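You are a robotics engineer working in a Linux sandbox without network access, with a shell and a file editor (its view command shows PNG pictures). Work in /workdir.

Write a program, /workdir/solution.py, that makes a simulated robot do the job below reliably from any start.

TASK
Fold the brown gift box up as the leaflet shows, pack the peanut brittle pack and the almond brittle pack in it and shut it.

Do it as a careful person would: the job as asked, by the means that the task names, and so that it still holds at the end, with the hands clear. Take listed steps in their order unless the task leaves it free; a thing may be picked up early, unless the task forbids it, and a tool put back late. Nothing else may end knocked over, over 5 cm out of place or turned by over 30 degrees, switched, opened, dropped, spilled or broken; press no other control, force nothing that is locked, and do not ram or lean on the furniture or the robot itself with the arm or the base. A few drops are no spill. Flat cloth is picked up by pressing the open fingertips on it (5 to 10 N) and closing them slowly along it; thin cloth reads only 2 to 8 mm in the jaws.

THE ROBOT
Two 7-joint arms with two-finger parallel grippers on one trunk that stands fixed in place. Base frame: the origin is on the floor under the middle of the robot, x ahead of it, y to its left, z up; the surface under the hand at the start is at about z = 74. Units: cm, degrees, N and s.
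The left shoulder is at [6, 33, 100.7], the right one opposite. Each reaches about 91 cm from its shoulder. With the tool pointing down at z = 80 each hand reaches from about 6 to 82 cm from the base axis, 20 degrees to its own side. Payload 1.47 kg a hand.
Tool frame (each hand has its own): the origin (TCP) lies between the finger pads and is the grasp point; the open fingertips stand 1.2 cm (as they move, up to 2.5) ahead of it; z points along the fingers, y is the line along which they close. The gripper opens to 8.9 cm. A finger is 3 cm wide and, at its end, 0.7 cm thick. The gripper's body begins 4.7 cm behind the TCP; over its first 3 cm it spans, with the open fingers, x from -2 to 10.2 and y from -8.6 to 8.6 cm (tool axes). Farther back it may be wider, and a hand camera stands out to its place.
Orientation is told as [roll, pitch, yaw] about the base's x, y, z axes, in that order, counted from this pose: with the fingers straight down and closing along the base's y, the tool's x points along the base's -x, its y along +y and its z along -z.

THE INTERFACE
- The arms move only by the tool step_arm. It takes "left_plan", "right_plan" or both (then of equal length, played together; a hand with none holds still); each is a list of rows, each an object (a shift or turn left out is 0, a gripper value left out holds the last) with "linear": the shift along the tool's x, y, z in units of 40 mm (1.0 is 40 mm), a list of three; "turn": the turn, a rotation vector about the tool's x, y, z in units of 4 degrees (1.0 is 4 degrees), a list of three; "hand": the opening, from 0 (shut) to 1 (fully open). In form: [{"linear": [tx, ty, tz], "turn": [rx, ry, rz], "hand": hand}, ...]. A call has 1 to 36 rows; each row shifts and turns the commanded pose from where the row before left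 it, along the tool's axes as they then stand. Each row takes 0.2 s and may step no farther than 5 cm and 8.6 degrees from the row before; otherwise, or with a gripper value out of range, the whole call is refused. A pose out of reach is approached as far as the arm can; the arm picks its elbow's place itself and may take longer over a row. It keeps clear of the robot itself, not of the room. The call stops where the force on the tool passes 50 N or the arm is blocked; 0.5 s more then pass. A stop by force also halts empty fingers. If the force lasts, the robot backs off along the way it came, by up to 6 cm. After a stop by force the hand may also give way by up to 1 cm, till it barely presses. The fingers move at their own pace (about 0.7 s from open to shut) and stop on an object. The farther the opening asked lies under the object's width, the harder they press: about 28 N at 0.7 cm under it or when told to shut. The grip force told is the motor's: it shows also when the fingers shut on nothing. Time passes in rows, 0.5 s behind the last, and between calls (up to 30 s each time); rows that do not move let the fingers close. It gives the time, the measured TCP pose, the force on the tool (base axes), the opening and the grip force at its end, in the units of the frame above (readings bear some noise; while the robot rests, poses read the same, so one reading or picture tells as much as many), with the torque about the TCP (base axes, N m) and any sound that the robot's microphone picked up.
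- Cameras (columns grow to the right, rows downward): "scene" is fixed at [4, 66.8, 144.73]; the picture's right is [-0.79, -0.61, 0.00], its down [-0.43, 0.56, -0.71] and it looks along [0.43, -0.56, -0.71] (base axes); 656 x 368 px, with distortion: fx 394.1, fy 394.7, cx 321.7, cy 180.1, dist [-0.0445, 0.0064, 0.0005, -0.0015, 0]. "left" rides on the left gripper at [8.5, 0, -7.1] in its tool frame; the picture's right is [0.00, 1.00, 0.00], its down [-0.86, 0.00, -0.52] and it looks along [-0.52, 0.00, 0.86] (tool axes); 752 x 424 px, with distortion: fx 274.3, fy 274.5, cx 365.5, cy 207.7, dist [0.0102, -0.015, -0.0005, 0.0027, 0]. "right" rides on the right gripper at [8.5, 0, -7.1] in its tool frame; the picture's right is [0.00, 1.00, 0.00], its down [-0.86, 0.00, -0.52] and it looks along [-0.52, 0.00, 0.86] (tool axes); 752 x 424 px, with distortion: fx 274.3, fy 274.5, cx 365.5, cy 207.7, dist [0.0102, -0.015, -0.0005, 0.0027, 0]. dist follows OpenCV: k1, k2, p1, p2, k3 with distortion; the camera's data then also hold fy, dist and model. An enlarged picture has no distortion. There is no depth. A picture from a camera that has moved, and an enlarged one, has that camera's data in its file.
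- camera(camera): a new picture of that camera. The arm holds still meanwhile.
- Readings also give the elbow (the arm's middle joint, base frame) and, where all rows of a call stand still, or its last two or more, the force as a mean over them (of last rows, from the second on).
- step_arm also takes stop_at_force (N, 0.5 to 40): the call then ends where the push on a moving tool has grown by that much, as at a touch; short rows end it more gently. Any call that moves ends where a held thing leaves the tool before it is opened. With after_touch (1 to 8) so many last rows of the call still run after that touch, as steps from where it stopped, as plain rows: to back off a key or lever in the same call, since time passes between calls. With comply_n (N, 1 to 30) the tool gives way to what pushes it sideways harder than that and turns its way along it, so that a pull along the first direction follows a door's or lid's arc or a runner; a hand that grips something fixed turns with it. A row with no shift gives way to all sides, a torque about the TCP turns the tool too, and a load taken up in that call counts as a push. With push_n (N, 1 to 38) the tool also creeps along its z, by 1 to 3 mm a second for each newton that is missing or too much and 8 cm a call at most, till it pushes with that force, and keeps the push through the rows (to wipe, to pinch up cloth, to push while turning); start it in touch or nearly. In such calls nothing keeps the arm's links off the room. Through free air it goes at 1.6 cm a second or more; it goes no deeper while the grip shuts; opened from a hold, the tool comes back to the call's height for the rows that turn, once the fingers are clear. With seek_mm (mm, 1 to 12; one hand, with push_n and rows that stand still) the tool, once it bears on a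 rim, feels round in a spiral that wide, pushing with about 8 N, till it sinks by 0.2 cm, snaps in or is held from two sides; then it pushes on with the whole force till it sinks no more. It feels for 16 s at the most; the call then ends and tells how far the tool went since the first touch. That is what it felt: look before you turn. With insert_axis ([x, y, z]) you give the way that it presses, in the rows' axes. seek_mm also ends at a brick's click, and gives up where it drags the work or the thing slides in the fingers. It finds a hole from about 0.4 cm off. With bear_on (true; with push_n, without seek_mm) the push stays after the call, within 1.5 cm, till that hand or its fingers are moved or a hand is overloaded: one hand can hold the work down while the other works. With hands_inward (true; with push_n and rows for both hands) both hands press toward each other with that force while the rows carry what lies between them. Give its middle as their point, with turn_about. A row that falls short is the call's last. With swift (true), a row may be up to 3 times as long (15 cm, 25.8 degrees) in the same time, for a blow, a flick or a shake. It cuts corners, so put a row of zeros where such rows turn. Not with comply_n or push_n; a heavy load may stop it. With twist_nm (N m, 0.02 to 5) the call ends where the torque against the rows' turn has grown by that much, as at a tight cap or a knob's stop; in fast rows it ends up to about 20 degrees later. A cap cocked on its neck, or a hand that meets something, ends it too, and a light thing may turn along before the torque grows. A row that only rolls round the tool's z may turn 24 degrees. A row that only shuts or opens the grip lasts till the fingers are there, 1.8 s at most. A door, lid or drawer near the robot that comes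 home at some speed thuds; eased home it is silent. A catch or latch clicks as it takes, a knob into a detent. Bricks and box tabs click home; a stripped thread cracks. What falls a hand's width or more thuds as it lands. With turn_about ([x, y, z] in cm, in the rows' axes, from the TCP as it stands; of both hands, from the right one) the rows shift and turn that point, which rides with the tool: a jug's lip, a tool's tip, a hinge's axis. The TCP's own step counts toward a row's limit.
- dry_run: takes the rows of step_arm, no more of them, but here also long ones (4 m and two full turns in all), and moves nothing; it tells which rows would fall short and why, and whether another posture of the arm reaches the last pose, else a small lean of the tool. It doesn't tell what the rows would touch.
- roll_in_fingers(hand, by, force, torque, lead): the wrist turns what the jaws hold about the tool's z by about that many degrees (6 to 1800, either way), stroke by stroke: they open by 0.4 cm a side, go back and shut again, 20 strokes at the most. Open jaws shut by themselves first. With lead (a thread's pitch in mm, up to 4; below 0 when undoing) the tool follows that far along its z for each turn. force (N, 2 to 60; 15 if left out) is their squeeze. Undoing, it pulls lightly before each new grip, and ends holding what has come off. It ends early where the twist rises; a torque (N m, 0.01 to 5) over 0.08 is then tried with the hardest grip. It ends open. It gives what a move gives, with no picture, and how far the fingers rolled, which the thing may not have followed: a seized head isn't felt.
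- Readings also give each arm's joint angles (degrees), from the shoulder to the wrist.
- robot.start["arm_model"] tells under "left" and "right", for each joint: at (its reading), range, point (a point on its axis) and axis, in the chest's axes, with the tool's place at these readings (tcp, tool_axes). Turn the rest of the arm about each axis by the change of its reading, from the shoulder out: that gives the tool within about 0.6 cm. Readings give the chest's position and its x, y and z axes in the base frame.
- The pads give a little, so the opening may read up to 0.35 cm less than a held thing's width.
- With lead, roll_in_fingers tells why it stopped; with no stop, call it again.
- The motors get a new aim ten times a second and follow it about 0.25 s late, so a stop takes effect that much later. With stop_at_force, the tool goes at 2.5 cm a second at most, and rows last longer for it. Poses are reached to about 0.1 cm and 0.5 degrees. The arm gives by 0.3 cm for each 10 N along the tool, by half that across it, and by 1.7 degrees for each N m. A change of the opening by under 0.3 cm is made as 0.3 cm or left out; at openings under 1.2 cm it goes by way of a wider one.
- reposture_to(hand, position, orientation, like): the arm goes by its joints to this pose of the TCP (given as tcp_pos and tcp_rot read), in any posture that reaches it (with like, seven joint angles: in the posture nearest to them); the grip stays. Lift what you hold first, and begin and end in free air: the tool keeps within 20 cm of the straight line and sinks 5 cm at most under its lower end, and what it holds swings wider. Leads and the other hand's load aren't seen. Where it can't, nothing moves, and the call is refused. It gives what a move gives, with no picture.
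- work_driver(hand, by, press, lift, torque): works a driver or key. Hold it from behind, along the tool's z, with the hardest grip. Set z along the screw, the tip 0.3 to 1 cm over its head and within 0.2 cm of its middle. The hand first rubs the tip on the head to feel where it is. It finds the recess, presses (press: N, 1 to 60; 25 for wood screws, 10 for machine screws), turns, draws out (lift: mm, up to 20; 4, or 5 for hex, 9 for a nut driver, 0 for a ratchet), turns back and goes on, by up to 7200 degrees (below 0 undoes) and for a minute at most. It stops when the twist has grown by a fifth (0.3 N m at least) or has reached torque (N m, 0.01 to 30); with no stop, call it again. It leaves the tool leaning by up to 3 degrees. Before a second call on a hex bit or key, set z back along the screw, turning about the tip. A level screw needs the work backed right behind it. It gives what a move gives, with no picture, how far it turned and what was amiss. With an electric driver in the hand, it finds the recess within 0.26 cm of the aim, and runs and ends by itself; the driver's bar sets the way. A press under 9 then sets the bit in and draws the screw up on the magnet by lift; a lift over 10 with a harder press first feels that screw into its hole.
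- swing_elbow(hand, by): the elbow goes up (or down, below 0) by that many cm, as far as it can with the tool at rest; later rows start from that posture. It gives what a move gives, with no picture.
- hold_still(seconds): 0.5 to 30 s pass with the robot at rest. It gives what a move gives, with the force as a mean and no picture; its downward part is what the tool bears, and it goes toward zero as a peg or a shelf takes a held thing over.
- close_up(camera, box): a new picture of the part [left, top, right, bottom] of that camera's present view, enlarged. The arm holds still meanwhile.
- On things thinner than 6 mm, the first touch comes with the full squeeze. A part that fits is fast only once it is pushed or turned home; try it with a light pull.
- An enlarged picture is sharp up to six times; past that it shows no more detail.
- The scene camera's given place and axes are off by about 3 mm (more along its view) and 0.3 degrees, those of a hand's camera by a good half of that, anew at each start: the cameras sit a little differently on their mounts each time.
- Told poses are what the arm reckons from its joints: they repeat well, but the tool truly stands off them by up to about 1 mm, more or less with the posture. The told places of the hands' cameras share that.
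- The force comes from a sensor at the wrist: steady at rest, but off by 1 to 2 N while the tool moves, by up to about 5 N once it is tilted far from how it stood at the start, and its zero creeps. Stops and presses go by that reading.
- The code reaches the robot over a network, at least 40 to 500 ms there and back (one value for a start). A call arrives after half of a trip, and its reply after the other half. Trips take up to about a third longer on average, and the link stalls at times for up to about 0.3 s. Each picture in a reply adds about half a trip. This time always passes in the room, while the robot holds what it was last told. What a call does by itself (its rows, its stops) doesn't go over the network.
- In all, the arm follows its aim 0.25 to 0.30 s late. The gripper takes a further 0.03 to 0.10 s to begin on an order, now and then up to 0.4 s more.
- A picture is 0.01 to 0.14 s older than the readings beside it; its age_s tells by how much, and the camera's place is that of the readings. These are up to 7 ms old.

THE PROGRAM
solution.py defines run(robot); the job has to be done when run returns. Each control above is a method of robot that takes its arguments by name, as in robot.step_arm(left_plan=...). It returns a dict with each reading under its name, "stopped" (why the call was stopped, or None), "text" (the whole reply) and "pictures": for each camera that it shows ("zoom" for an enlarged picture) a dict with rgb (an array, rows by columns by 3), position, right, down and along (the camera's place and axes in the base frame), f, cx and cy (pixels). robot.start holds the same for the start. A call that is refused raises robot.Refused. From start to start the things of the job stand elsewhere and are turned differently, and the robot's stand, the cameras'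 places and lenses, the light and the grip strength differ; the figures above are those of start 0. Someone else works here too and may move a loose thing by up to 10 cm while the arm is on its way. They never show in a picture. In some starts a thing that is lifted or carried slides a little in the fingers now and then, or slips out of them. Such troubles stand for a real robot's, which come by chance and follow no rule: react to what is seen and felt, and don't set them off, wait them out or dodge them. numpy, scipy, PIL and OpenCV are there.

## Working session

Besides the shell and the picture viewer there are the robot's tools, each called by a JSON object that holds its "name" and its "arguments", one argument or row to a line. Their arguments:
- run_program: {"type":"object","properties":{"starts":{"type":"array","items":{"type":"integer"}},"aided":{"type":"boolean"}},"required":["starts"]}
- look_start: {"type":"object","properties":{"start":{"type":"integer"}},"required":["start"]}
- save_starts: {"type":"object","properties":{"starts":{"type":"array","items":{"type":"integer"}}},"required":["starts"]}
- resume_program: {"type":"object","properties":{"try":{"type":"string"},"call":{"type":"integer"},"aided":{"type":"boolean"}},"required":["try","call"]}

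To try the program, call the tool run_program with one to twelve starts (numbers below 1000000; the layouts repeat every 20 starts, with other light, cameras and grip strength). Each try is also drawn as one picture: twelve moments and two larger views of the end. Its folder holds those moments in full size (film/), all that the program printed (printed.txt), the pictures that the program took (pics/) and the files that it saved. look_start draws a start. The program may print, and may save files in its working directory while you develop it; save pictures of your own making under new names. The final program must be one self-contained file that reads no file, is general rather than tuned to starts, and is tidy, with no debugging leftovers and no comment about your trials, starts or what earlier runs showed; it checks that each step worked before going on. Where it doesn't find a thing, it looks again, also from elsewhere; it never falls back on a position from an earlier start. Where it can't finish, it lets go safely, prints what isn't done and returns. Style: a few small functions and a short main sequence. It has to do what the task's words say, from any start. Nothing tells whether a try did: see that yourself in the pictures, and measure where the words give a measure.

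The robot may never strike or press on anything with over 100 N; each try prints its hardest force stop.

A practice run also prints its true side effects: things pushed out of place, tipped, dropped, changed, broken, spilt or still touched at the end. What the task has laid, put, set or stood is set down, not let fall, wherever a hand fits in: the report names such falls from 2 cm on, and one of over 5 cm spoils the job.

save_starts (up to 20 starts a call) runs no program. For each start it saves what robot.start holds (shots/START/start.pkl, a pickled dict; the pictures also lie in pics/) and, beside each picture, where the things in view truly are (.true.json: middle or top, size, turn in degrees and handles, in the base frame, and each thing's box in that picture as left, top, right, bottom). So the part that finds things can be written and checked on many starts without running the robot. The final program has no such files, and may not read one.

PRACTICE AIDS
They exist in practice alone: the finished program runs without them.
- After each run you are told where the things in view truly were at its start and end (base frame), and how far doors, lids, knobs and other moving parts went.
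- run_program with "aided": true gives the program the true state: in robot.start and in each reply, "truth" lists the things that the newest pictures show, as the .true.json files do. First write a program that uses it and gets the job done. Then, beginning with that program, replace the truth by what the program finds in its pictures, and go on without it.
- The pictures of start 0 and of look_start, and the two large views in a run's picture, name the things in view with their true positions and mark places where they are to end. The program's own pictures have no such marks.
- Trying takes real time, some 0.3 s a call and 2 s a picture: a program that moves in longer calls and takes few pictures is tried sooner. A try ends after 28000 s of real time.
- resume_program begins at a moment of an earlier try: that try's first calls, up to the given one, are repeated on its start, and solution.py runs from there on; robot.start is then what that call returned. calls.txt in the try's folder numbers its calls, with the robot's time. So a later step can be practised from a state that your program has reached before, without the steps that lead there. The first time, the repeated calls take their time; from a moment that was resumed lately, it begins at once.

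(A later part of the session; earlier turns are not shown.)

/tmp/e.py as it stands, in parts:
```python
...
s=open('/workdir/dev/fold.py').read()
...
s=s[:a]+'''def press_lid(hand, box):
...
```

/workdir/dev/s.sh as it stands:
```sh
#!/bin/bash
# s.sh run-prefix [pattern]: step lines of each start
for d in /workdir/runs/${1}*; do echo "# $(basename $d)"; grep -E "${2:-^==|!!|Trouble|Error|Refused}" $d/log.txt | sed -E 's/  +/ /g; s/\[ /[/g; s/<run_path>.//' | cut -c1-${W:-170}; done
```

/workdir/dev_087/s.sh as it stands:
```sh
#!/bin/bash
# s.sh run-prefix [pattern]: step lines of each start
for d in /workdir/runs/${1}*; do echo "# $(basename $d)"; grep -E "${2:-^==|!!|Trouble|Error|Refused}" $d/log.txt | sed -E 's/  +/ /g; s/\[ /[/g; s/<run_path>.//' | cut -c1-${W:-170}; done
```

{"name": "run_program", "arguments": {
  "starts": [109,130,151,172,193,214,235,257,278,299],
  "aided": true
}}

```text
start 109: the program ran to its end; ended at 1132 s after 709 calls; force stops 0; side effects: none; picture: runs/088_start109/film.png
truly, at the start (base frame, cm): brown gift box middle [47.5, 14.1, 74.1], turned -82.0 degrees; peanut brittle pack middle [49.0, -14.4, 75.7], turned -135.0 degrees; brown gift box inside top [47.7, 14.1, 74.3], turned -82.0 degrees; almond brittle pack middle [42.3, -21.0, 75.7], turned -135.0 degrees; brittle board middle [45.6, -17.7, 74.4], turned -135.0 degrees; brown gift box left front ear middle [36.0, 23.6, 74.1], turned to -0.0 degrees (shut 90.0, open 0.0); brown gift box left side middle [46.1, 24.9, 74.1], turned to 0.0 degrees (shut 90.0, open 0.0); brown gift box front wall middle [37.7, 12.8, 74.1], turned to -0.0 degrees (shut 90.0, open 0.0); brown gift box wall top middle [35.1, 12.5, 74.1], turned to -0.0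 degrees (shut 90.0, open 0.0); brown gift box inner wall middle [32.6, 12.1, 74.1], turned to 0.0 degrees (shut 90.0, open 0.0); brown gift box right front ear middle [38.9, 2.0, 74.1], turned to -0.0 degrees (shut 90.0, open 0.0); brown gift box left back ear middle [55.9, 26.2, 74.1], turned to 0.0 degrees (shut 90.0, open 0.0); brown gift box right side middle [49.0, 3.3, 74.1], turned to 0.0 degrees (shut 90.0, open 0.0); brown gift box back wall middle [57.4, 15.4, 74.1], turned to -0.0 degrees (shut 90.0, open 0.0); brown gift box right back ear middle [58.8, 4.6, 74.1], turned to 0.0 degrees (shut 90.0, open 0.0); brown gift box left lid wing middle [65.7, 26.5, 74.1], turned to 0.0 degrees (shut 90.0, open 0.0)
truly, at the end (base frame, cm): brown gift box middle [45.9, 11.6, 74.1], turned 1.0 degrees; brown gift box inside top [45.9, 11.8, 74.3], turned 1.0 degrees; brown gift box left lid wing middle [37.9, 11.9, 76.9], turned to 94.8 degrees (shut 90.0, open 0.0); brown gift box left side middle [37.3, 11.5, 76.4], turned to 89.2 degrees (shut 90.0, open 0.0); brown gift box lid middle [45.9, 12.3, 78.6], turned to 92.7 degrees (shut 90.0, open 0.0); brown gift box wall top middle [46.0, 4.3, 78.7], turned to 89.3 degrees (shut 90.0, open 0.0); brown gift box left back ear middle [39.7, 18.8, 76.4], turned to 90.3 degrees (shut 90.0, open 0.0); brown gift box lid flap middle [46.0, 5.1, 76.8], turned to 86.8 degrees (shut 90.0, open 0.0); brown gift box inner wall middle [46.0, 4.6, 76.4], turned to 89.8 degrees (shut 90.0, open 0.0); brown gift box front wall middle [46.1, 3.9, 76.4], turned to 89.3 degrees (shut 90.0, open 0.0); brown gift box back wall middle [45.8, 19.4, 76.4], turned to 87.3 degrees (shut 90.0, open 0.0); brown gift box right lid wing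 middle [54.0, 12.1, 76.9], turned to 95.5 degrees (shut 90.0, open 0.0); brittle board middle [45.6, -17.7, 74.4], turned -135.0 degrees; brown gift box right side middle [54.6, 11.7, 76.4], turned to 89.2 degrees (shut 90.0, open 0.0)
truly, parts that move: brown gift box left front ear turns from 90 (shut) to 0 (open) degrees: -0 at the start, -21.2 to 157.8 on the way, 89.6 at the end; brown gift box left side turns from 90 (shut) to 0 (open) degrees: 0 at the start, 0 to 143.5 on the way, 89.2 at the end; brown gift box front wall turns from 90 (shut) to 0 (open) degrees: -0 at the start, -0 to 90.6 on the way, 89.3 at the end; brown gift box wall top turns from 90 (shut) to 0 (open) degrees: -0 at the start, -0 to 98.1 on the way, 89.3 at the end; brown gift box inner wall turns from 90 (shut) to 0 (open) degrees: 0 at the start, 0 to 109.3 on the way, 89.8 at the end; brown gift box right front ear turns from 90 (shut) to 0 (open) degrees: -0 at the start, -27.9 to 156.7 on the way, 89.6 at the end; brown gift box left back ear turns from 90 (shut) to 0 (open) degrees: 0 at the start, -21.1 to 160.3 on the way, 90.3 at the end; brown gift box right side turns from 90 (shut) to 0 (open) degrees: 0 at the start, 0 to 146.4 on the way, 89.2 at the end

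start 130: the program ran to its end; ended at 1224 s after 727 calls; force stops 0; side effects: none; picture: runs/088_start130/film.png
truly, at the start (base frame, cm): brown gift box middle [46.4, 16.8, 74.1], turned -144.0 degrees; peanut brittle pack middle [46.9, -26.1, 75.7], turned -92.0 degrees; brown gift box inside top [46.5, 16.7, 74.3], turned -144.0 degrees; almond brittle pack middle [46.6, -35.5, 75.7], turned -92.0 degrees; brown gift box right side middle [37.6, 10.4, 74.1], turned to 0.0 degrees (shut 90.0, open 0.0); brown gift box front wall middle [40.6, 24.8, 74.1], turned to -0.0 degrees (shut 90.0, open 0.0); brown gift box wall top middle [39.1, 26.9, 74.1], turned to -0.0 degrees (shut 90.0, open 0.0); brown gift box back wall middle [52.2, 8.8, 74.1], turned to -0.0 degrees (shut 90.0, open 0.0); brown gift box right front ear middle [31.6, 18.6, 74.1], turned to -0.0 degrees (shut 90.0, open 0.0); brown gift box left side middle [55.3, 23.2, 74.1], turned to 0.0 degrees (shut 90.0, open 0.0); brown gift box inner wall middle [37.6, 29.0, 74.1], turned to 0.0 degrees (shut 90.0, open 0.0); brown gift box right back ear middle [43.4, 2.4, 74.1], turned to 0.0 degrees (shut 90.0, open 0.0); brown gift box left front ear middle [49.3, 31.4, 74.1], turned to -0.0 degrees (shut 90.0, open 0.0); brown gift box left back ear middle [61.0, 15.2, 74.1], turned to 0.0 degrees (shut 90.0, open 0.0); brittle board middle [46.7, -30.8, 74.4], turned -92.0 degrees; brown gift box lid middle [57.7, 1.1, 74.1], turned to 0.0 degrees (shut 90.0, open 0.0)
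truly, at the end (base frame, cm): brown gift box middle [46.2, 11.0, 74.1], turned 0.0 degrees; brown gift box inside top [46.2, 11.2, 74.3], turned 0.0 degrees; brown gift box left lid wing middle [38.2, 11.5, 76.9], turned to 94.8 degrees (shut 90.0, open 0.0); brown gift box left side middle [37.5, 11.0, 76.4], turned to 89.2 degrees (shut 90.0, open 0.0); brown gift box lid middle [46.2, 11.7, 78.6], turned to 92.9 degrees (shut 90.0, open 0.0); brown gift box wall top middle [46.2, 3.7, 78.7], turned to 89.5 degrees (shut 90.0, open 0.0); brown gift box lid flap middle [46.2, 4.5, 76.7], turned to 86.7 degrees (shut 90.0, open 0.0); brown gift box inner wall middle [46.2, 4.0, 76.4], turned to 89.6 degrees (shut 90.0, open 0.0); brown gift box front wall middle [46.2, 3.3, 76.4], turned to 89.3 degrees (shut 90.0, open 0.0); brown gift box back wall middle [46.2, 18.8, 76.4], turned to 87.5 degrees (shut 90.0, open 0.0); brown gift box right lid wing middle [54.3, 11.4, 76.9], turned to 95.2 degrees (shut 90.0, open 0.0); brittle board middle [46.7, -30.8, 74.4], turned -92.0 degrees; brown gift box right side middle [54.9, 11.0, 76.4], turned to 89.2 degrees (shut 90.0, open 0.0)
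truly, parts that move: brown gift box right side turns from 90 (shut) to 0 (open) degrees: 0 at the start, 0 to 145.7 on the way, 89.2 at the end; brown gift box front wall turns from 90 (shut) to 0 (open) degrees: -0 at the start, -0 to 90.6 on the way, 89.3 at the end; brown gift box wall top turns from 90 (shut) to 0 (open) degrees: -0 at the start, -0 to 98 on the way, 89.5 at the end; brown gift box back wall turns from 90 (shut) to 0 (open) degrees: -0 at the start, -0 to 90.6 on the way, 87.5 at the end; brown gift box right front ear turns from 90 (shut) to 0 (open) degrees: -0 at the start, -27 to 155.7 on the way, 89.6 at the end; brown gift box left side turns from 90 (shut) to 0 (open) degrees: 0 at the start, 0 to 145.1 on the way, 89.2 at the end; brown gift box inner wall turns from 90 (shut) to 0 (open) degrees: 0 at the start, 0 to 108.9 on the way, 89.6 at the end; brown gift box right back ear turns from 90 (shut) to 0 (open) degrees: 0 at the start, -26.9 to 161.5 on the way, 91.3 at the end

start 151: the program ran to its end; ended at 1208 s after 682 calls; force stops 0; side effects: none; picture: runs/088_start151/film.png
truly, at the start (base frame, cm): brown gift box middle [45.4, 7.2, 74.1], turned 50.0 degrees; peanut brittle pack middle [49.0, -29.5, 75.7], turned 138.0 degrees; brown gift box inside top [45.3, 7.3, 74.3], turned 50.0 degrees; almond brittle pack middle [42.0, -23.3, 75.7], turned 138.0 degrees; brittle board middle [45.5, -26.4, 74.4], turned 138.0 degrees; brown gift box left front ear middle [46.1, -7.7, 74.1], turned to -0.0 degrees (shut 90.0, open 0.0); brown gift box back wall middle [37.8, 13.6, 74.1], turned to -0.0 degrees (shut 90.0, open 0.0); brown gift box left back ear middle [30.8, 5.3, 74.1], turned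 to 0.0 degrees (shut 90.0, open 0.0); brown gift box left side middle [38.3, -1.1, 74.1], turned to 0.0 degrees (shut 90.0, open 0.0); brown gift box lid middle [30.7, 19.7, 74.1], turned to -0.0 degrees (shut 90.0, open 0.0); brown gift box inner wall middle [56.9, -2.5, 74.1], turned to 0.0 degrees (shut 90.0, open 0.0); brown gift box wall top middle [54.9, -0.9, 74.1], turned to -0.0 degrees (shut 90.0, open 0.0); brown gift box right back ear middle [44.9, 21.9, 74.1], turned to 0.0 degrees (shut 90.0, open 0.0); brown gift box left lid wing middle [24.0, 12.3, 74.1], turned to 0.0 degrees (shut 90.0, open 0.0); brown gift box front wall middle [53.0, 0.8, 74.1], turned to -0.0 degrees (shut 90.0, open 0.0); brown gift box right side middle [52.5, 15.5, 74.1], turned to -0.0 degrees (shut 90.0, open 0.0)
truly, at the end (base frame, cm): brown gift box middle [46.3, 11.7, 74.1], turned 1.0 degrees; brown gift box inside top [46.3, 11.9, 74.3], turned 1.0 degrees; brown gift box left lid wing middle [38.3, 11.9, 76.9], turned to 96.1 degrees (shut 90.0, open 0.0); brown gift box left side middle [37.6, 11.6, 76.4], turned to 89.1 degrees (shut 90.0, open 0.0); brown gift box lid middle [46.3, 12.3, 78.6], turned to 91.9 degrees (shut 90.0, open 0.0); brown gift box wall top middle [46.4, 4.3, 78.7], turned to 89.0 degrees (shut 90.0, open 0.0); brown gift box left back ear middle [40.1, 18.9, 76.4], turned to 91.8 degrees (shut 90.0, open 0.0); brown gift box lid flap middle [46.3, 5.1, 76.7], turned to 88.0 degrees (shut 90.0, open 0.0); brown gift box inner wall middle [46.3, 4.7, 76.4], turned to 90.1 degrees (shut 90.0, open 0.0); brown gift box front wall middle [46.4, 4.0, 76.4], turned to 89.3 degrees (shut 90.0, open 0.0); brown gift box back wall middle [46.2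, 19.4, 76.4], turned to 88.6 degrees (shut 90.0, open 0.0); brittle board middle [45.5, -26.4, 74.4], turned 138.0 degrees; brown gift box right lid wing middle [54.3, 12.1, 76.9], turned to 96.6 degrees (shut 90.0, open 0.0); brown gift box right side middle [55.0, 11.8, 76.4], turned to 89.1 degrees (shut 90.0, open 0.0)
truly, parts that move: brown gift box left front ear turns from 90 (shut) to 0 (open) degrees: -0 at the start, -28.6 to 157.5 on the way, 89.6 at the end; brown gift box back wall turns from 90 (shut) to 0 (open) degrees: -0 at the start, -0 to 90.7 on the way, 88.6 at the end; brown gift box left back ear turns from 90 (shut) to 0 (open) degrees: 0 at the start, -28.5 to 163.5 on the way, 91.8 at the end; brown gift box left side turns from 90 (shut) to 0 (open) degrees: 0 at the start, 0 to 146.7 on the way, 89.1 at the end; brown gift box lid turns from 90 (shut) to 0 (open) degrees: -0 at the start, -0 to 106.5 on the way, 91.9 at the end; brown gift box inner wall turns from 90 (shut) to 0 (open) degrees: 0 at the start, 0 to 108.9 on the way, 90.1 at the end; brown gift box wall top turns from 90 (shut) to 0 (open) degrees: -0 at the start, -0 to 98.1 on the way, 89 at the end; brown gift box right back ear turns from 90 (shut) to 0 (open) degrees: 0 at the start, -27.9 to 160.6 on the way, 89.8 at the end

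start 172: the program ran to its end; ended at 1081 s after 686 calls; force stops 0; side effects: none; picture: runs/088_start172/film.png
truly, at the start (base frame, cm): brown gift box middle [51.1, 19.7, 74.1], turned -54.0 degrees; peanut brittle pack middle [49.3, -14.0, 75.7], turned -115.0 degrees; brown gift box inside top [51.2, 19.8, 74.3], turned -54.0 degrees; almond brittle pack middle [45.3, -22.6, 75.7], turned -115.0 degrees; brown gift box front wall middle [43.1, 13.8, 74.1], turned to -0.0 degrees (shut 90.0, open 0.0); brown gift box wall top middle [41.0, 12.3, 74.1], turned to -0.0 degrees (shut 90.0, open 0.0); brown gift box inner wall middle [38.9, 10.7, 74.1], turned to 0.0 degrees (shut 90.0, open 0.0); brown gift box left front ear middle [36.4, 22.4, 74.1], turned to -0.0 degrees (shut 90.0, open 0.0); brown gift box right front ear middle [49.3, 4.8, 74.1], turned to -0.0 degrees (shut 90.0, open 0.0); brown gift box left side middle [44.6, 28.5, 74.1], turned to 0.0 degrees (shut 90.0, open 0.0); brown gift box right side middle [57.5, 10.8, 74.1], turned to 0.0 degrees (shut 90.0, open 0.0); brittle board middle [47.3, -18.3, 74.4], turned -115.0 degrees; brown gift box back wall middle [59.1, 25.5, 74.1], turned to -0.0 degrees (shut 90.0, open 0.0); brown gift box left back ear middle [52.6, 34.3, 74.1], turned to 0.0 degrees (shut 90.0, open 0.0); brown gift box right back ear middle [65.5, 16.7, 74.1], turned to 0.0 degrees (shut 90.0, open 0.0); brown gift box lid middle [66.7, 31.1, 74.1], turned to 0.0 degrees (shut 90.0, open 0.0)
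truly, at the end (base frame, cm): brown gift box middle [45.8, 11.6, 74.1], turned 1.0 degrees; brown gift box inside top [45.8, 11.8, 74.3], turned 1.0 degrees; brown gift box left lid wing middle [37.8, 12.0, 76.9], turned to 95.4 degrees (shut 90.0, open 0.0); brown gift box left side middle [37.2, 11.6, 76.4], turned to 89.2 degrees (shut 90.0, open 0.0); brown gift box lid middle [45.8, 12.3, 78.6], turned to 93.0 degrees (shut 90.0, open 0.0); brown gift box wall top middle [45.9, 4.3, 78.7], turned to 89.9 degrees (shut 90.0, open 0.0); brown gift box lid flap middle [45.9, 5.1, 76.7], turned to 86.7 degrees (shut 90.0, open 0.0); brown gift box inner wall middle [45.9, 4.7, 76.4], turned to 89.2 degrees (shut 90.0, open 0.0); brown gift box front wall middle [45.9, 4.0, 76.4], turned to 89.3 degrees (shut 90.0, open 0.0); brown gift box back wall middle [45.8, 19.4, 76.4], turned to 87.5 degrees (shut 90.0, open 0.0); brown gift box right lid wing middle [53.9, 12.1, 76.9], turned to 95.7 degrees (shut 90.0, open 0.0); brown gift box right side middle [54.5, 11.7, 76.4], turned to 89.2 degrees (shut 90.0, open 0.0); brittle board middle [47.3, -18.3, 74.4], turned -115.0 degrees
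truly, parts that move: brown gift box front wall turns from 90 (shut) to 0 (open) degrees: -0 at the start, -0 to 90.6 on the way, 89.3 at the end; brown gift box wall top turns from 90 (shut) to 0 (open) degrees: -0 at the start, -0 to 98.2 on the way, 89.9 at the end; brown gift box inner wall turns from 90 (shut) to 0 (open) degrees: 0 at the start, 0 to 108.3 on the way, 89.2 at the end; brown gift box left front ear turns from 90 (shut) to 0 (open) degrees: -0 at the start, -24.7 to 157.6 on the way, 89.6 at the end; brown gift box right front ear turns from 90 (shut) to 0 (open) degrees: -0 at the start, -29.2 to 158.7 on the way, 89.6 at the end; brown gift box left side turns from 90 (shut) to 0 (open) degrees: 0 at the start, 0 to 144.9 on the way, 89.2 at the end; brown gift box right side turns from 90 (shut) to 0 (open) degrees: 0 at the start, 0 to 146.9 on the way, 89.2 at the end; brown gift box back wall turns from 90 (shut) to 0 (open) degrees: -0 at the start, -0 to 90.6 on the way, 87.5 at the end

start 193: the program ran to its end; ended at 1365 s after 707 calls; force stops 0; side effects: none; picture: runs/088_start193/film.png
truly, at the start (base frame, cm): brown gift box middle [36.4, 10.3, 74.1], turned -61.0 degrees; peanut brittle pack middle [40.6, -23.6, 75.7], turned 89.0 degrees; brown gift box inside top [36.6, 10.4, 74.3], turned -61.0 degrees; almond brittle pack middle [40.7, -14.2, 75.7], turned 89.0 degrees; brown gift box back wall middle [45.1, 15.2, 74.1], turned to -0.0 degrees (shut 90.0, open 0.0); brittle board middle [40.7, -18.9, 74.4], turned 89.0 degrees; brown gift box left back ear middle [39.7, 24.6, 74.1], turned to 0.0 degrees (shut 90.0, open 0.0); brown gift box lid middle [53.3, 19.8, 74.1], turned to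 0.0 degrees (shut 90.0, open 0.0); brown gift box right back ear middle [50.4, 5.6, 74.1], turned to 0.0 degrees (shut 90.0, open 0.0); brown gift box left side middle [31.1, 19.8, 74.1], turned to 0.0 degrees (shut 90.0, open 0.0); brown gift box left lid wing middle [48.6, 28.5, 74.1], turned to 0.0 degrees (shut 90.0, open 0.0); brown gift box right side middle [41.8, 0.8, 74.1], turned to 0.0 degrees (shut 90.0, open 0.0); brown gift box right lid wing middle [58.4, 11.3, 74.1], turned to 0.0 degrees (shut 90.0, open 0.0); brown gift box right front ear middle [32.9, -4.2, 74.1], turned to -0.0 degrees (shut 90.0, open 0.0); brown gift box front wall middle [27.8, 5.4, 74.1], turned to -0.0 degrees (shut 90.0, open 0.0); brown gift box lid flap middle [61.0, 24.2, 74.1], turned to 0.0 degrees (shut 90.0, open 0.0)
truly, at the end (base frame, cm): brown gift box middle [46.1, 12.3, 74.1], turned 0.0 degrees; brown gift box inside top [46.1, 12.4, 74.3], turned 0.0 degrees; brown gift box left lid wing middle [38.0, 12.6, 76.9], turned to 95.9 degrees (shut 90.0, open 0.0); brown gift box left side middle [37.4, 12.2, 76.4], turned to 89.3 degrees (shut 90.0, open 0.0); brown gift box lid middle [46.1, 12.9, 78.6], turned to 92.7 degrees (shut 90.0, open 0.0); brown gift box wall top middle [46.1, 4.9, 78.7], turned to 89.7 degrees (shut 90.0, open 0.0); brown gift box left back ear middle [39.9, 19.4, 76.4], turned to 92.3 degrees (shut 90.0, open 0.0); brown gift box lid flap middle [46.1, 5.7, 76.8], turned to 86.9 degrees (shut 90.0, open 0.0); brown gift box inner wall middle [46.1, 5.3, 76.4], turned to 89.4 degrees (shut 90.0, open 0.0); brown gift box front wall middle [46.1, 4.6, 76.4], turned to 89.3 degrees (shut 90.0, open 0.0); brown gift box back wall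 middle [46.0, 20.0, 76.4], turned to 87.6 degrees (shut 90.0, open 0.0); brittle board middle [40.7, -18.9, 74.4], turned 89.0 degrees; brown gift box right side middle [54.7, 12.3, 76.4], turned to 89.2 degrees (shut 90.0, open 0.0)
truly, parts that move: brown gift box back wall turns from 90 (shut) to 0 (open) degrees: -0 at the start, -0 to 90.7 on the way, 87.6 at the end; brown gift box left back ear turns from 90 (shut) to 0 (open) degrees: 0 at the start, -31 to 159.7 on the way, 92.3 at the end; brown gift box lid turns from 90 (shut) to 0 (open) degrees: 0 at the start, 0 to 107.2 on the way, 92.7 at the end; brown gift box right back ear turns from 90 (shut) to 0 (open) degrees: 0 at the start, -27.9 to 160.9 on the way, 92.6 at the end; brown gift box left side turns from 90 (shut) to 0 (open) degrees: 0 at the start, 0 to 147.3 on the way, 89.3 at the end; brown gift box left lid wing turns from 90 (shut) to 0 (open) degrees: 0 at the start, 0 to 162 on the way, 95.9 at the end; brown gift box right side turns from 90 (shut) to 0 (open) degrees: 0 at the start, 0 to 146.4 on the way, 89.2 at the end; brown gift box right lid wing turns from 90 (shut) to 0 (open) degrees: 0 at the start, 0 to 162.5 on the way, 95.7 at the end

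start 214: the program ran to its end; ended at 1087 s after 689 calls; force stops 0; side effects: none; picture: runs/088_start214/film.png
truly, at the start (base frame, cm): brown gift box middle [54.9, 0.3, 74.1], turned -46.0 degrees; peanut brittle pack middle [52.0, -31.7, 75.7], turned 141.0 degrees; brown gift box inside top [55.1, 0.4, 74.3], turned -46.0 degrees; almond brittle pack middle [44.6, -25.9, 75.7], turned 141.0 degrees; brown gift box left front ear middle [40.0, 1.0, 74.1], turned to -0.0 degrees (shut 90.0, open 0.0); brown gift box left side middle [47.3, 8.1, 74.1], turned to 0.0 degrees (shut 90.0, open 0.0); brittle board middle [48.3, -28.8, 74.4], turned 141.0 degrees; brown gift box left back ear middle [54.4, 15.0, 74.1], turned to 0.0 degrees (shut 90.0, open 0.0); brown gift box front wall middle [47.8, -6.6, 74.1], turned to -0.0 degrees (shut 90.0, open 0.0); brown gift box wall top middle [46.0, -8.4, 74.1], turned to -0.0 degrees (shut 90.0, open 0.0); brown gift box inner wall middle [44.1, -10.2, 74.1], turned to 0.0 degrees (shut 90.0, open 0.0); brown gift box right front ear middle [55.2, -14.6, 74.1], turned to -0.0 degrees (shut 90.0, open 0.0); brown gift box back wall middle [62.0, 7.2, 74.1], turned to -0.0 degrees (shut 90.0, open 0.0); brown gift box left lid wing middle [62.1, 21.1, 74.1], turned to 0.0 degrees (shut 90.0, open 0.0); brown gift box right side middle [62.6, -7.5, 74.1], turned to 0.0 degrees (shut 90.0, open 0.0)
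truly, at the end (base frame, cm): brown gift box middle [46.3, 12.2, 74.1], turned 0.0 degrees; brown gift box inside top [46.3, 12.4, 74.3], turned 0.0 degrees; brown gift box left lid wing middle [38.2, 12.6, 76.8], turned to 95.0 degrees (shut 90.0, open 0.0); brown gift box left side middle [37.6, 12.2, 76.4], turned to 89.3 degrees (shut 90.0, open 0.0); brown gift box lid middle [46.3, 12.9, 78.5], turned to 93.4 degrees (shut 90.0, open 0.0); brown gift box wall top middle [46.3, 4.9, 78.7], turned to 89.8 degrees (shut 90.0, open 0.0); brown gift box left back ear middle [40.1, 19.5, 76.4], turned to 91.2 degrees (shut 90.0, open 0.0); brown gift box lid flap middle [46.3, 5.7, 76.6], turned to 86.2 degrees (shut 90.0, open 0.0); brown gift box inner wall middle [46.3, 5.3, 76.4], turned to 89.3 degrees (shut 90.0, open 0.0); brown gift box front wall middle [46.3, 4.5, 76.4], turned to 89.3 degrees (shut 90.0, open 0.0); brown gift box back wall middle [46.2, 20.0, 76.4], turned to 87.4 degrees (shut 90.0, open 0.0); brown gift box right lid wing middle [54.3, 12.7, 76.8], turned to 95.1 degrees (shut 90.0, open 0.0); brittle board middle [48.3, -28.8, 74.4], turned 141.0 degrees; brown gift box right side middle [54.9, 12.3, 76.4], turned to 89.3 degrees (shut 90.0, open 0.0)
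truly, parts that move: brown gift box left front ear turns from 90 (shut) to 0 (open) degrees: -0 at the start, -30.5 to 159.5 on the way, 89.6 at the end; brown gift box left side turns from 90 (shut) to 0 (open) degrees: 0 at the start, 0 to 147.2 on the way, 89.3 at the end; brown gift box left back ear turns from 90 (shut) to 0 (open) degrees: 0 at the start, -30.5 to 160.1 on the way, 91.2 at the end; brown gift box front wall turns from 90 (shut) to 0 (open) degrees: -0 at the start, -0 to 90.6 on the way, 89.3 at the end; brown gift box wall top turns from 90 (shut) to 0 (open) degrees: -0 at the start, -0 to 98.2 on the way, 89.8 at the end; brown gift box inner wall turns from 90 (shut) to 0 (open) degrees: 0 at the start, 0 to 108.3 on the way, 89.3 at the end; brown gift box right front ear turns from 90 (shut) to 0 (open) degrees: -0 at the start, -27.9 to 156.1 on the way, 89.6 at the end; brown gift box back wall turns from 90 (shut) to 0 (open) degrees: -0 at the start, -0 to 90.6 on the way, 87.4 at the end

start 235: the program ran to its end; ended at 1087 s after 682 calls; force stops 0; side effects: none; picture: runs/088_start235/film.png
truly, at the start (base frame, cm): brown gift box middle [45.5, 18.9, 74.1], turned -56.0 degrees; peanut brittle pack middle [56.2, -12.2, 75.7], turned -156.0 degrees; brown gift box inside top [45.7, 19.0, 74.3], turned -56.0 degrees; almond brittle pack middle [47.6, -16.1, 75.7], turned -156.0 degrees; brittle board middle [51.9, -14.1, 74.4], turned -156.0 degrees; brown gift box front wall middle [37.3, 13.3, 74.1], turned to -0.0 degrees (shut 90.0, open 0.0); brown gift box left side middle [39.4, 27.9, 74.1], turned to 0.0 degrees (shut 90.0, open 0.0); brown gift box wall top middle [35.2, 11.8,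 74.1], turned to -0.0 degrees (shut 90.0, open 0.0); brown gift box left front ear middle [31.0, 22.2, 74.1], turned to -0.0 degrees (shut 90.0, open 0.0); brown gift box right front ear middle [43.2, 4.1, 74.1], turned to -0.0 degrees (shut 90.0, open 0.0); brown gift box back wall middle [53.7, 24.5, 74.1], turned to -0.0 degrees (shut 90.0, open 0.0); brown gift box inner wall middle [33.1, 10.4, 74.1], turned to 0.0 degrees (shut 90.0, open 0.0); brown gift box right side middle [51.6, 9.9, 74.1], turned to 0.0 degrees (shut 90.0, open 0.0); brown gift box left back ear middle [47.5, 33.4, 74.1], turned to 0.0 degrees (shut 90.0, open 0.0); brown gift box right back ear middle [59.8, 15.4, 74.1], turned to 0.0 degrees (shut 90.0, open 0.0); brown gift box lid middle [61.5, 29.8, 74.1], turned to 0.0 degrees (shut 90.0, open 0.0)
truly, at the end (base frame, cm): brown gift box middle [46.1, 11.8, 74.1], turned 0.0 degrees; brown gift box inside top [46.1, 12.0, 74.3], turned 0.0 degrees; brown gift box left lid wing middle [38.1, 12.3, 76.8], turned to 95.4 degrees (shut 90.0, open 0.0); brown gift box left side middle [37.4, 11.8, 76.4], turned to 89.3 degrees (shut 90.0, open 0.0); brown gift box lid middle [46.1, 12.5, 78.5], turned to 93.5 degrees (shut 90.0, open 0.0); brown gift box wall top middle [46.1, 4.5, 78.7], turned to 89.5 degrees (shut 90.0, open 0.0); brown gift box lid flap middle [46.1, 5.3, 76.6], turned to 86.0 degrees (shut 90.0, open 0.0); brown gift box inner wall middle [46.1, 4.9, 76.4], turned to 89.6 degrees (shut 90.0, open 0.0); brown gift box front wall middle [46.1, 4.1, 76.4], turned to 89.3 degrees (shut 90.0, open 0.0); brown gift box back wall middle [46.1, 19.6, 76.4], turned to 87.3 degrees (shut 90.0, open 0.0); brown gift box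 right lid wing middle [54.1, 12.3, 76.8], turned to 96.3 degrees (shut 90.0, open 0.0); brown gift box right side middle [54.8, 11.8, 76.4], turned to 89.3 degrees (shut 90.0, open 0.0); brittle board middle [51.9, -14.1, 74.4], turned -156.0 degrees
truly, parts that move: brown gift box front wall turns from 90 (shut) to 0 (open) degrees: -0 at the start, -0 to 90.6 on the way, 89.3 at the end; brown gift box left side turns from 90 (shut) to 0 (open) degrees: 0 at the start, 0 to 145.7 on the way, 89.3 at the end; brown gift box wall top turns from 90 (shut) to 0 (open) degrees: -0 at the start, -0 to 98.2 on the way, 89.5 at the end; brown gift box left front ear turns from 90 (shut) to 0 (open) degrees: -0 at the start, -27.1 to 157 on the way, 89.6 at the end; brown gift box right front ear turns from 90 (shut) to 0 (open) degrees: -0 at the start, -33.6 to 157.1 on the way, 89.6 at the end; brown gift box back wall turns from 90 (shut) to 0 (open) degrees: -0 at the start, -0 to 90.7 on the way, 87.3 at the end; brown gift box inner wall turns from 90 (shut) to 0 (open) degrees: 0 at the start, 0 to 108.9 on the way, 89.6 at the end; brown gift box right side turns from 90 (shut) to 0 (open) degrees: 0 at the start, 0 to 148 on the way, 89.3 at the end

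start 257: the program ran to its end; ended at 1208 s after 685 calls; force stops 0; side effects: none; picture: runs/088_start257/film.png
truly, at the start (base frame, cm): brown gift box middle [50.4, 13.6, 74.1], turned 10.0 degrees; peanut brittle pack middle [44.5, -17.8, 75.7], turned -105.0 degrees; brown gift box inside top [50.3, 13.8, 74.3], turned 10.0 degrees; almond brittle pack middle [42.0, -26.9, 75.7], turned -105.0 degrees; brittle board middle [43.2, -22.3, 74.4], turned -105.0 degrees; brown gift box back wall middle [48.6, 23.4, 74.1], turned to -0.0 degrees (shut 90.0, open 0.0); brown gift box lid middle [46.8, 32.6, 74.1], turned to 0.0 degrees (shut 90.0, open 0.0); brown gift box left back ear middle [37.9, 21.3, 74.1], turned to 0.0 degrees (shut 90.0, open 0.0); brown gift box left lid wing middle [37.0, 31.1, 74.1], turned to 0.0 degrees (shut 90.0, open 0.0); brown gift box right back ear middle [59.3, 25.3, 74.1], turned to 0.0 degrees (shut 90.0, open 0.0); brown gift box left side middle [39.6, 11.6, 74.1], turned to 0.0 degrees (shut 90.0, open 0.0); brown gift box right lid wing middle [56.5, 34.7, 74.1], turned to 0.0 degrees (shut 90.0, open 0.0); brown gift box right side middle [61.1, 15.6, 74.1], turned to 0.0 degrees (shut 90.0, open 0.0); brown gift box lid flap middle [45.2, 41.4, 74.1], turned to 0.0 degrees (shut 90.0, open 0.0); brown gift box left front ear middle [41.5, 1.6, 74.1], turned to -0.0 degrees (shut 90.0, open 0.0); brown gift box inner wall middle [53.1, -1.2, 74.1], turned to 0.0 degrees (shut 90.0, open 0.0)
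truly, at the end (base frame, cm): brown gift box middle [46.0, 12.2, 74.1], turned 1.0 degrees; brown gift box inside top [46.0, 12.3, 74.3], turned 1.0 degrees; brown gift box left lid wing middle [38.0, 12.5, 76.8], turned to 96.3 degrees (shut 90.0, open 0.0); brown gift box left side middle [37.4, 12.1, 76.4], turned to 91.0 degrees (shut 90.0, open 0.0); brown gift box lid middle [46.0, 12.8, 78.5], turned to 93.2 degrees (shut 90.0, open 0.0); brown gift box wall top middle [46.1, 4.8, 78.7], turned to 87.5 degrees (shut 90.0, open 0.0); brown gift box lid flap middle [46.1, 5.6, 76.6], turned to 86.5 degrees (shut 90.0, open 0.0); brown gift box inner wall middle [46.1, 5.2, 76.5], turned to 91.6 degrees (shut 90.0, open 0.0); brown gift box front wall middle [46.1, 4.5, 76.4], turned to 89.3 degrees (shut 90.0, open 0.0); brown gift box back wall middle [45.9, 19.9, 76.4], turned to 87.7 degrees (shut 90.0, open 0.0); brittle board middle [43.2, -22.3, 74.4], turned -105.0 degrees; brown gift box right lid wing middle [54.0, 12.6, 76.8], turned to 97.3 degrees (shut 90.0, open 0.0); brown gift box right side middle [54.7, 12.2, 76.4], turned to 89.2 degrees (shut 90.0, open 0.0)
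truly, parts that move: brown gift box back wall turns from 90 (shut) to 0 (open) degrees: -0 at the start, -0 to 90.6 on the way, 87.7 at the end; brown gift box lid turns from 90 (shut) to 0 (open) degrees: 0 at the start, -0.1 to 105.8 on the way, 93.2 at the end; brown gift box left back ear turns from 90 (shut) to 0 (open) degrees: 0 at the start, -52.2 to 159.5 on the way, 90.3 at the end; brown gift box left lid wing turns from 90 (shut) to 0 (open) degrees: 0 at the start, 0 to 163.2 on the way, 96.3 at the end; brown gift box right back ear turns from 90 (shut) to 0 (open) degrees: 0 at the start, -28.4 to 160.5 on the way, 89.4 at the end; brown gift box left side turns from 90 (shut) to 0 (open) degrees: 0 at the start, 0 to 152.6 on the way, 91 at the end; brown gift box right lid wing turns from 90 (shut) to 0 (open) degrees: 0 at the start, 0 to 165.5 on the way, 97.3 at the end; brown gift box right side turns from 90 (shut) to 0 (open) degrees: 0 at the start, 0 to 146.7 on the way, 89.2 at the end

start 278: the program ran to its end; ended at 1114 s after 691 calls; force stops 0; side effects: none; picture: runs/088_start278/film.png
truly, at the start (base frame, cm): brown gift box middle [55.3, 14.3, 74.1], turned -9.0 degrees; peanut brittle pack middle [52.1, -20.5, 75.7], turned -177.0 degrees; brown gift box inside top [55.3, 14.4, 74.3], turned -9.0 degrees; almond brittle pack middle [42.7, -21.0, 75.7], turned -177.0 degrees; brittle board middle [47.4, -20.8, 74.4], turned -177.0 degrees; brown gift box left side middle [44.5, 15.9, 74.1], turned to 0.0 degrees (shut 90.0, open 0.0); brown gift box left back ear middle [46.0, 25.7, 74.1], turned to 0.0 degrees (shut 90.0, open 0.0); brown gift box left front ear middle [43.0, 5.9, 74.1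], turned to -0.0 degrees (shut 90.0, open 0.0); brown gift box back wall middle [56.8, 24.1, 74.1], turned to -0.0 degrees (shut 90.0, open 0.0); brown gift box left lid wing middle [48.5, 35.2, 74.1], turned to 0.0 degrees (shut 90.0, open 0.0); brown gift box front wall middle [53.8, 4.4, 74.1], turned to -0.0 degrees (shut 90.0, open 0.0); brown gift box wall top middle [53.4, 1.9, 74.1], turned to -0.0 degrees (shut 90.0, open 0.0); brown gift box inner wall middle [53.0, -0.6, 74.1], turned to 0.0 degrees (shut 90.0, open 0.0); brown gift box lid middle [58.2, 33.4, 74.1], turned to 0.0 degrees (shut 90.0, open 0.0); brown gift box right side middle [66.1, 12.6, 74.1], turned to 0.0 degrees (shut 90.0, open 0.0); brown gift box right back ear middle [67.6, 22.3, 74.1], turned to 0.0 degrees (shut 90.0, open 0.0)
truly, at the end (base frame, cm): brown gift box middle [46.1, 11.6, 74.1], turned 0.0 degrees; brown gift box inside top [46.1, 11.7, 74.3], turned 0.0 degrees; brown gift box left lid wing middle [38.1, 11.9, 76.9], turned to 94.4 degrees (shut 90.0, open 0.0); brown gift box left side middle [37.5, 11.5, 76.4], turned to 89.2 degrees (shut 90.0, open 0.0); brown gift box lid middle [46.1, 12.2, 78.6], turned to 92.8 degrees (shut 90.0, open 0.0); brown gift box wall top middle [46.2, 4.2, 78.7], turned to 87.8 degrees (shut 90.0, open 0.0); brown gift box lid flap middle [46.2, 5.0, 76.7], turned to 86.8 degrees (shut 90.0, open 0.0); brown gift box inner wall middle [46.2, 4.6, 76.5], turned to 91.3 degrees (shut 90.0, open 0.0); brown gift box front wall middle [46.2, 3.9, 76.4], turned to 89.3 degrees (shut 90.0, open 0.0); brown gift box back wall middle [46.1, 19.3, 76.4], turned to 87.6 degrees (shut 90.0, open 0.0); brittle board middle [47.4, -20.8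, 74.4], turned -177.0 degrees; brown gift box right lid wing middle [54.2, 12.0, 76.9], turned to 95.7 degrees (shut 90.0, open 0.0); brown gift box right side middle [54.8, 11.6, 76.4], turned to 89.2 degrees (shut 90.0, open 0.0)
truly, parts that move: brown gift box left side turns from 90 (shut) to 0 (open) degrees: 0 at the start, 0 to 143.6 on the way, 89.2 at the end; brown gift box left back ear turns from 90 (shut) to 0 (open) degrees: 0 at the start, -21.3 to 160.5 on the way, 89.4 at the end; brown gift box left front ear turns from 90 (shut) to 0 (open) degrees: -0 at the start, -21.3 to 156.3 on the way, 89.6 at the end; brown gift box back wall turns from 90 (shut) to 0 (open) degrees: -0 at the start, -0 to 90.6 on the way, 87.6 at the end; brown gift box left lid wing turns from 90 (shut) to 0 (open) degrees: 0 at the start, 0 to 160.5 on the way, 94.4 at the end; brown gift box front wall turns from 90 (shut) to 0 (open) degrees: -0 at the start, -0 to 90.6 on the way, 89.3 at the end; brown gift box wall top turns from 90 (shut) to 0 (open) degrees: -0 at the start, -0 to 98.2 on the way, 87.8 at the end; brown gift box inner wall turns from 90 (shut) to 0 (open) degrees: 0 at the start, 0 to 109.7 on the way, 91.3 at the end

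start 299: the program ran to its end; ended at 1153 s after 711 calls; force stops 0; side effects: none; picture: runs/088_start299/film.png
truly, at the start (base frame, cm): brown gift box middle [41.8, 10.1, 74.1], turned -113.0 degrees; peanut brittle pack middle [44.0, -24.9, 75.7], turned 41.0 degrees; brown gift box inside top [42.0, 10.0, 74.3], turned -113.0 degrees; almond brittle pack middle [51.1, -18.8, 75.7], turned 41.0 degrees; brittle board middle [47.6, -21.9, 74.4], turned 41.0 degrees; brown gift box left side middle [46.0, 20.2, 74.1], turned to 0.0 degrees (shut 90.0, open 0.0); brown gift box back wall middle [51.0, 6.3, 74.1], turned to -0.0 degrees (shut 90.0, open 0.0); brown gift box left back ear middle [55.1, 16.3, 74.1], turned to 0.0 degrees (shut 90.0, open 0.0); brown gift box front wall middle [32.6, 13.9, 74.1], turned to -0.0 degrees (shut 90.0, open 0.0); brown gift box left front ear middle [36.6, 24.1, 74.1], turned to -0.0 degrees (shut 90.0, open 0.0); brown gift box wall top middle [30.3, 14.9, 74.1], turned to -0.0 degrees (shut 90.0, open 0.0); brown gift box right side middle [37.6, 0.0, 74.1], turned to 0.0 degrees (shut 90.0, open 0.0); brown gift box inner wall middle [27.9, 15.9, 74.1], turned to -0.0 degrees (shut 90.0, open 0.0); brown gift box right back ear middle [46.7, -3.8, 74.1], turned to 0.0 degrees (shut 90.0, open 0.0); brown gift box right front ear middle [28.2, 4.0, 74.1], turned to -0.0 degrees (shut 90.0, open 0.0); brown gift box right lid wing middle [56.1, -6.6, 74.1], turned to 0.0 degrees (shut 90.0, open 0.0)
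truly, at the end (base frame, cm): brown gift box middle [46.0, 10.9, 74.1], turned 0.0 degrees; brown gift box inside top [46.0, 11.1, 74.3], turned 0.0 degrees; brown gift box left lid wing middle [38.0, 11.4, 76.8], turned to 95.5 degrees (shut 90.0, open 0.0); brown gift box left side middle [37.3, 10.9, 76.4], turned to 89.4 degrees (shut 90.0, open 0.0); brown gift box lid middle [46.0, 11.6, 78.6], turned to 93.4 degrees (shut 90.0, open 0.0); brown gift box wall top middle [46.0, 3.6, 78.6], turned to 90.7 degrees (shut 90.0, open 0.0); brown gift box lid flap middle [46.0, 4.4, 76.7], turned to 86.1 degrees (shut 90.0, open 0.0); brown gift box inner wall middle [46.0, 3.9, 76.4], turned to 88.4 degrees (shut 90.0, open 0.0); brown gift box front wall middle [46.0, 3.2, 76.4], turned to 89.3 degrees (shut 90.0, open 0.0); brown gift box back wall middle [46.0, 18.7, 76.4], turned to 87.3 degrees (shut 90.0, open 0.0); brown gift box right lid wing middle [54.0, 11.4, 76.8], turned to 95.3 degrees (shut 90.0, open 0.0); brittle board middle [47.6, -21.9, 74.4], turned 41.0 degrees; brown gift box right side middle [54.7, 10.9, 76.4], turned to 89.4 degrees (shut 90.0, open 0.0)
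truly, parts that move: brown gift box left side turns from 90 (shut) to 0 (open) degrees: 0 at the start, 0 to 146.2 on the way, 89.4 at the end; brown gift box back wall turns from 90 (shut) to 0 (open) degrees: -0 at the start, -0 to 90.6 on the way, 87.3 at the end; brown gift box left back ear turns from 90 (shut) to 0 (open) degrees: 0 at the start, -27.9 to 159.5 on the way, 89.6 at the end; brown gift box front wall turns from 90 (shut) to 0 (open) degrees: -0 at the start, -0 to 90.6 on the way, 89.3 at the end; brown gift box left front ear turns from 90 (shut) to 0 (open) degrees: -0 at the start, -27.9 to 157 on the way, 89.6 at the end; brown gift box wall top turns from 90 (shut) to 0 (open) degrees: -0 at the start, -0 to 98.1 on the way, 90.7 at the end; brown gift box right side turns from 90 (shut) to 0 (open) degrees: 0 at the start, 0 to 146.6 on the way, 89.4 at the end; brown gift box inner wall turns from 90 (shut) to 0 (open) degrees: -0 at the start, -0 to 108.6 on the way, 88.4 at the end
```

```bash
cd /workdir; cat > dev/q.sh <<'E'
#!/bin/bash
W=150 /workdir/dev/s.sh $1 '!!|Trouble|Error|Refused|lid below|card to|ears out|angle seen|in box|near' | sed -E 's/ \|.*//; s/ l -?[0-9]+ -?[0-9]+ -?[0-9]+ w[0-9.]+//' | tr '\n' ';' | sed 's/# /\n# /g' | sed -E "s/angle seen /a/g; s/ears out \[\]/e/g; s/ None //g; s/; +/;/g; s/card to/c/g; s/!! [0-9.]+ right\['heard: click, click'\]/CC/; s/in box/b/g; s/near/n/g; s/([0-9]\.[0-9])[0-9]/\1/g" | cut -c1-700
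E
chmod +x dev/q.sh; dev/q.sh 088; echo; for d in runs/08[78]*; do echo -n "$(basename $d) drags $(grep -c '^dragged' $d/log.txt) flicks $(grep -c '^flick' $d/log.txt) pins $(grep -c '^pinned' $d/log.txt) rocks $(grep -c '^rock' $d/log.txt); "; done; cat runs/088_start109/printed.txt; ls runs/088_start109
```

```text
# 088_start109;a82;a80;e;e;CC;c [7.2];a92;a90;a48;c [7.2];b [2.6 -26.4] 43.3;n [-0.4 0.4] 0.6;b [3.3 -0.2] -0.8;b [-4.2 -32.9] 43.3;n [-0.2 0.0] 0.5;b [-3.5 0.0] -0.7;lid below [5.8] 0.0;
# 088_start130;a83;a81;e;e;CC;c [7.2];a92;a93;a48;c [7.2];b [1.0 -37.0] 88.5;n [-0.4 -0.0] 0.6;b [3.4 -0. ] -0.4;b [0.9 -46.5] 88.3;n [-0.2 -0.0] 0.5;b [-3.2 0.4] -1.2;lid below [5.8] 0.0;
# 088_start151;a83;a84;e;e;CC;c [7.7];a94;a94;a50;c [7.7];b [2.2 -41.5] 137.6;n [0.0 -0.1] 0.6;b [3.4 0.0] -0.5;b [-4.6 -35.3] 137.7;n [-0.0 -0.3] 0.5;b [-3.3 0.2] -1.5;lid below [5.4] 0.0;
# 088_start172;a81;a83;e;e;CC;c [7.5];a94;a95;a47;c [7.7];b [3.0 -26.1] 64.2;n [-0.2 0.3 ] 0.7;b [3.2 -0.1] -0.1;b [-0.9 -34.6] 64.1;n [0.1 -0.1] 0.5;b [-3.5 0.1] -1.2;lid below [5.6] 0.0;
# 088_start193;a81;a84;e;e;CC;c [7.0];a90;a94;a51;c [7.2];b [-5.4 -35.9] 89.2;n [-0.2 0.0] 0.7;b [3.4 -0.1] -0.5;b [-5.4 -26.4] 89.5;n [-0.1 0.1] 0.6;b [-3.5 0.0] -1.6;lid below [5.8] 0.0;
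# 088_start214;a81;a82;e;e;CC;c [7.0];a90;a93;a47;c [7.0];b [5.6 -44.2] 141.3;n [-0.2 -0.3] 0.6;b [3.3 -0.4] -0.6;b [-1.6 -38.5] 141.3;n [0.0 -0.0] 0.5;b [-3.5 -0.3] -0.9;lid below [5.9] 0.0;
# 088_start235;a83;a84;e;e;CC;c [7.5];a93;a94;a49;c [7.5];b [10.3 -24.3] 24.3;n [0.0 -0.3] 0.6;b [3.5 -0.2] -0.5;b [1.8 -28.1] 24.3;n [-0.3 -0.0] 0.5;b [-3.2 0.1] -0.6;lid below [5.7] 0.0;
# 088_start257;a80;a88;e;e;CC;c [7.2];a90;a96;a49;c [7.5];b [-1.6 -30.1] 74.6;n [0.0 -0.0] 0.6;b [3.3 -0.4] -0.5;b [-4.2 -39.1] 74.5;n [0.0 -0.0] 0.5;b [-3.5 -0.0] -1.1;lid below [5.6] 0.0;
# 088_start278;a85;a80;e;e;CC;c [7.5];a96;a91;a50;c [7.5];b [5.8 -32.4] 3.1;n [0.0 0.1] 0.7;b [3.3 -0.2 ] -0.4;b [-3.5 -32.8] 3.2;n [-0.1 0.1] 0.5;b [-3.4 0.0] -1.0;lid below [5.6] 0.0;
# 088_start299;a84;a84;e;e;CC;c [7.5];a93;a94;a48;c [7.7];b [-1.7 -35.8] 40.9;n [-0.0 -0.1] 0.6;b [3.4 -0.2] -0.8;b [5.5 -29.5] 41.1;n [-0.2 0.1] 0.5;b [-3.5 -0.0] -1.0;lid below [5.4] 0.0;

087_start0 drags 1 flicks 6 pins 4 rocks 0; 087_start1 drags 2 flicks 6 pins 4 rocks 0; 087_start16 drags 2 flicks 6 pins 4 rocks 0; 087_start2 drags 3 flicks 6 pins 4 rocks 0; 087_start3 drags 4 flicks 6 pins 4 rocks 0; 087_start4 drags 0 flicks 6 pins 4 rocks 0; 087_start5 drags 1 flicks 6 pins 4 rocks 0; 087_start6 drags 2 flicks 6 pins 4 rocks 0; 087_start7 drags 2 flicks 6 pins 4 rocks 0; 087_start8 drags 4 flicks 6 pins 4 rocks 0; 088_start109 drags 3 flicks 6 pins 4 rocks 0; 088_start130 drags 4 flicks 6 pins 4 rocks 0; 088_start151 drags 2 flicks 6 pins 4 rocks 0; 088_start172 drags 2 flicks 6 pins 4 rocks 0; 088_start193 drags 3 flicks 6 pins 4 rocks 2; 088_start214 drags 2 flicks 6 pins 4 rocks 0; 088_start235 drags 2 flicks 6 pins 4 rocks 0; 088_start257 drags 2 flicks 6 pins 4 rocks 0; 088_start278 drags 2 flicks 6 pins 4 rocks 2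; 088_start299 drags 3 flicks 6 pins 4 rocks 0; aims.pkl
calls.txt
film
film.png
log.txt
pics
printed.txt
solution.py
views.pkl
```

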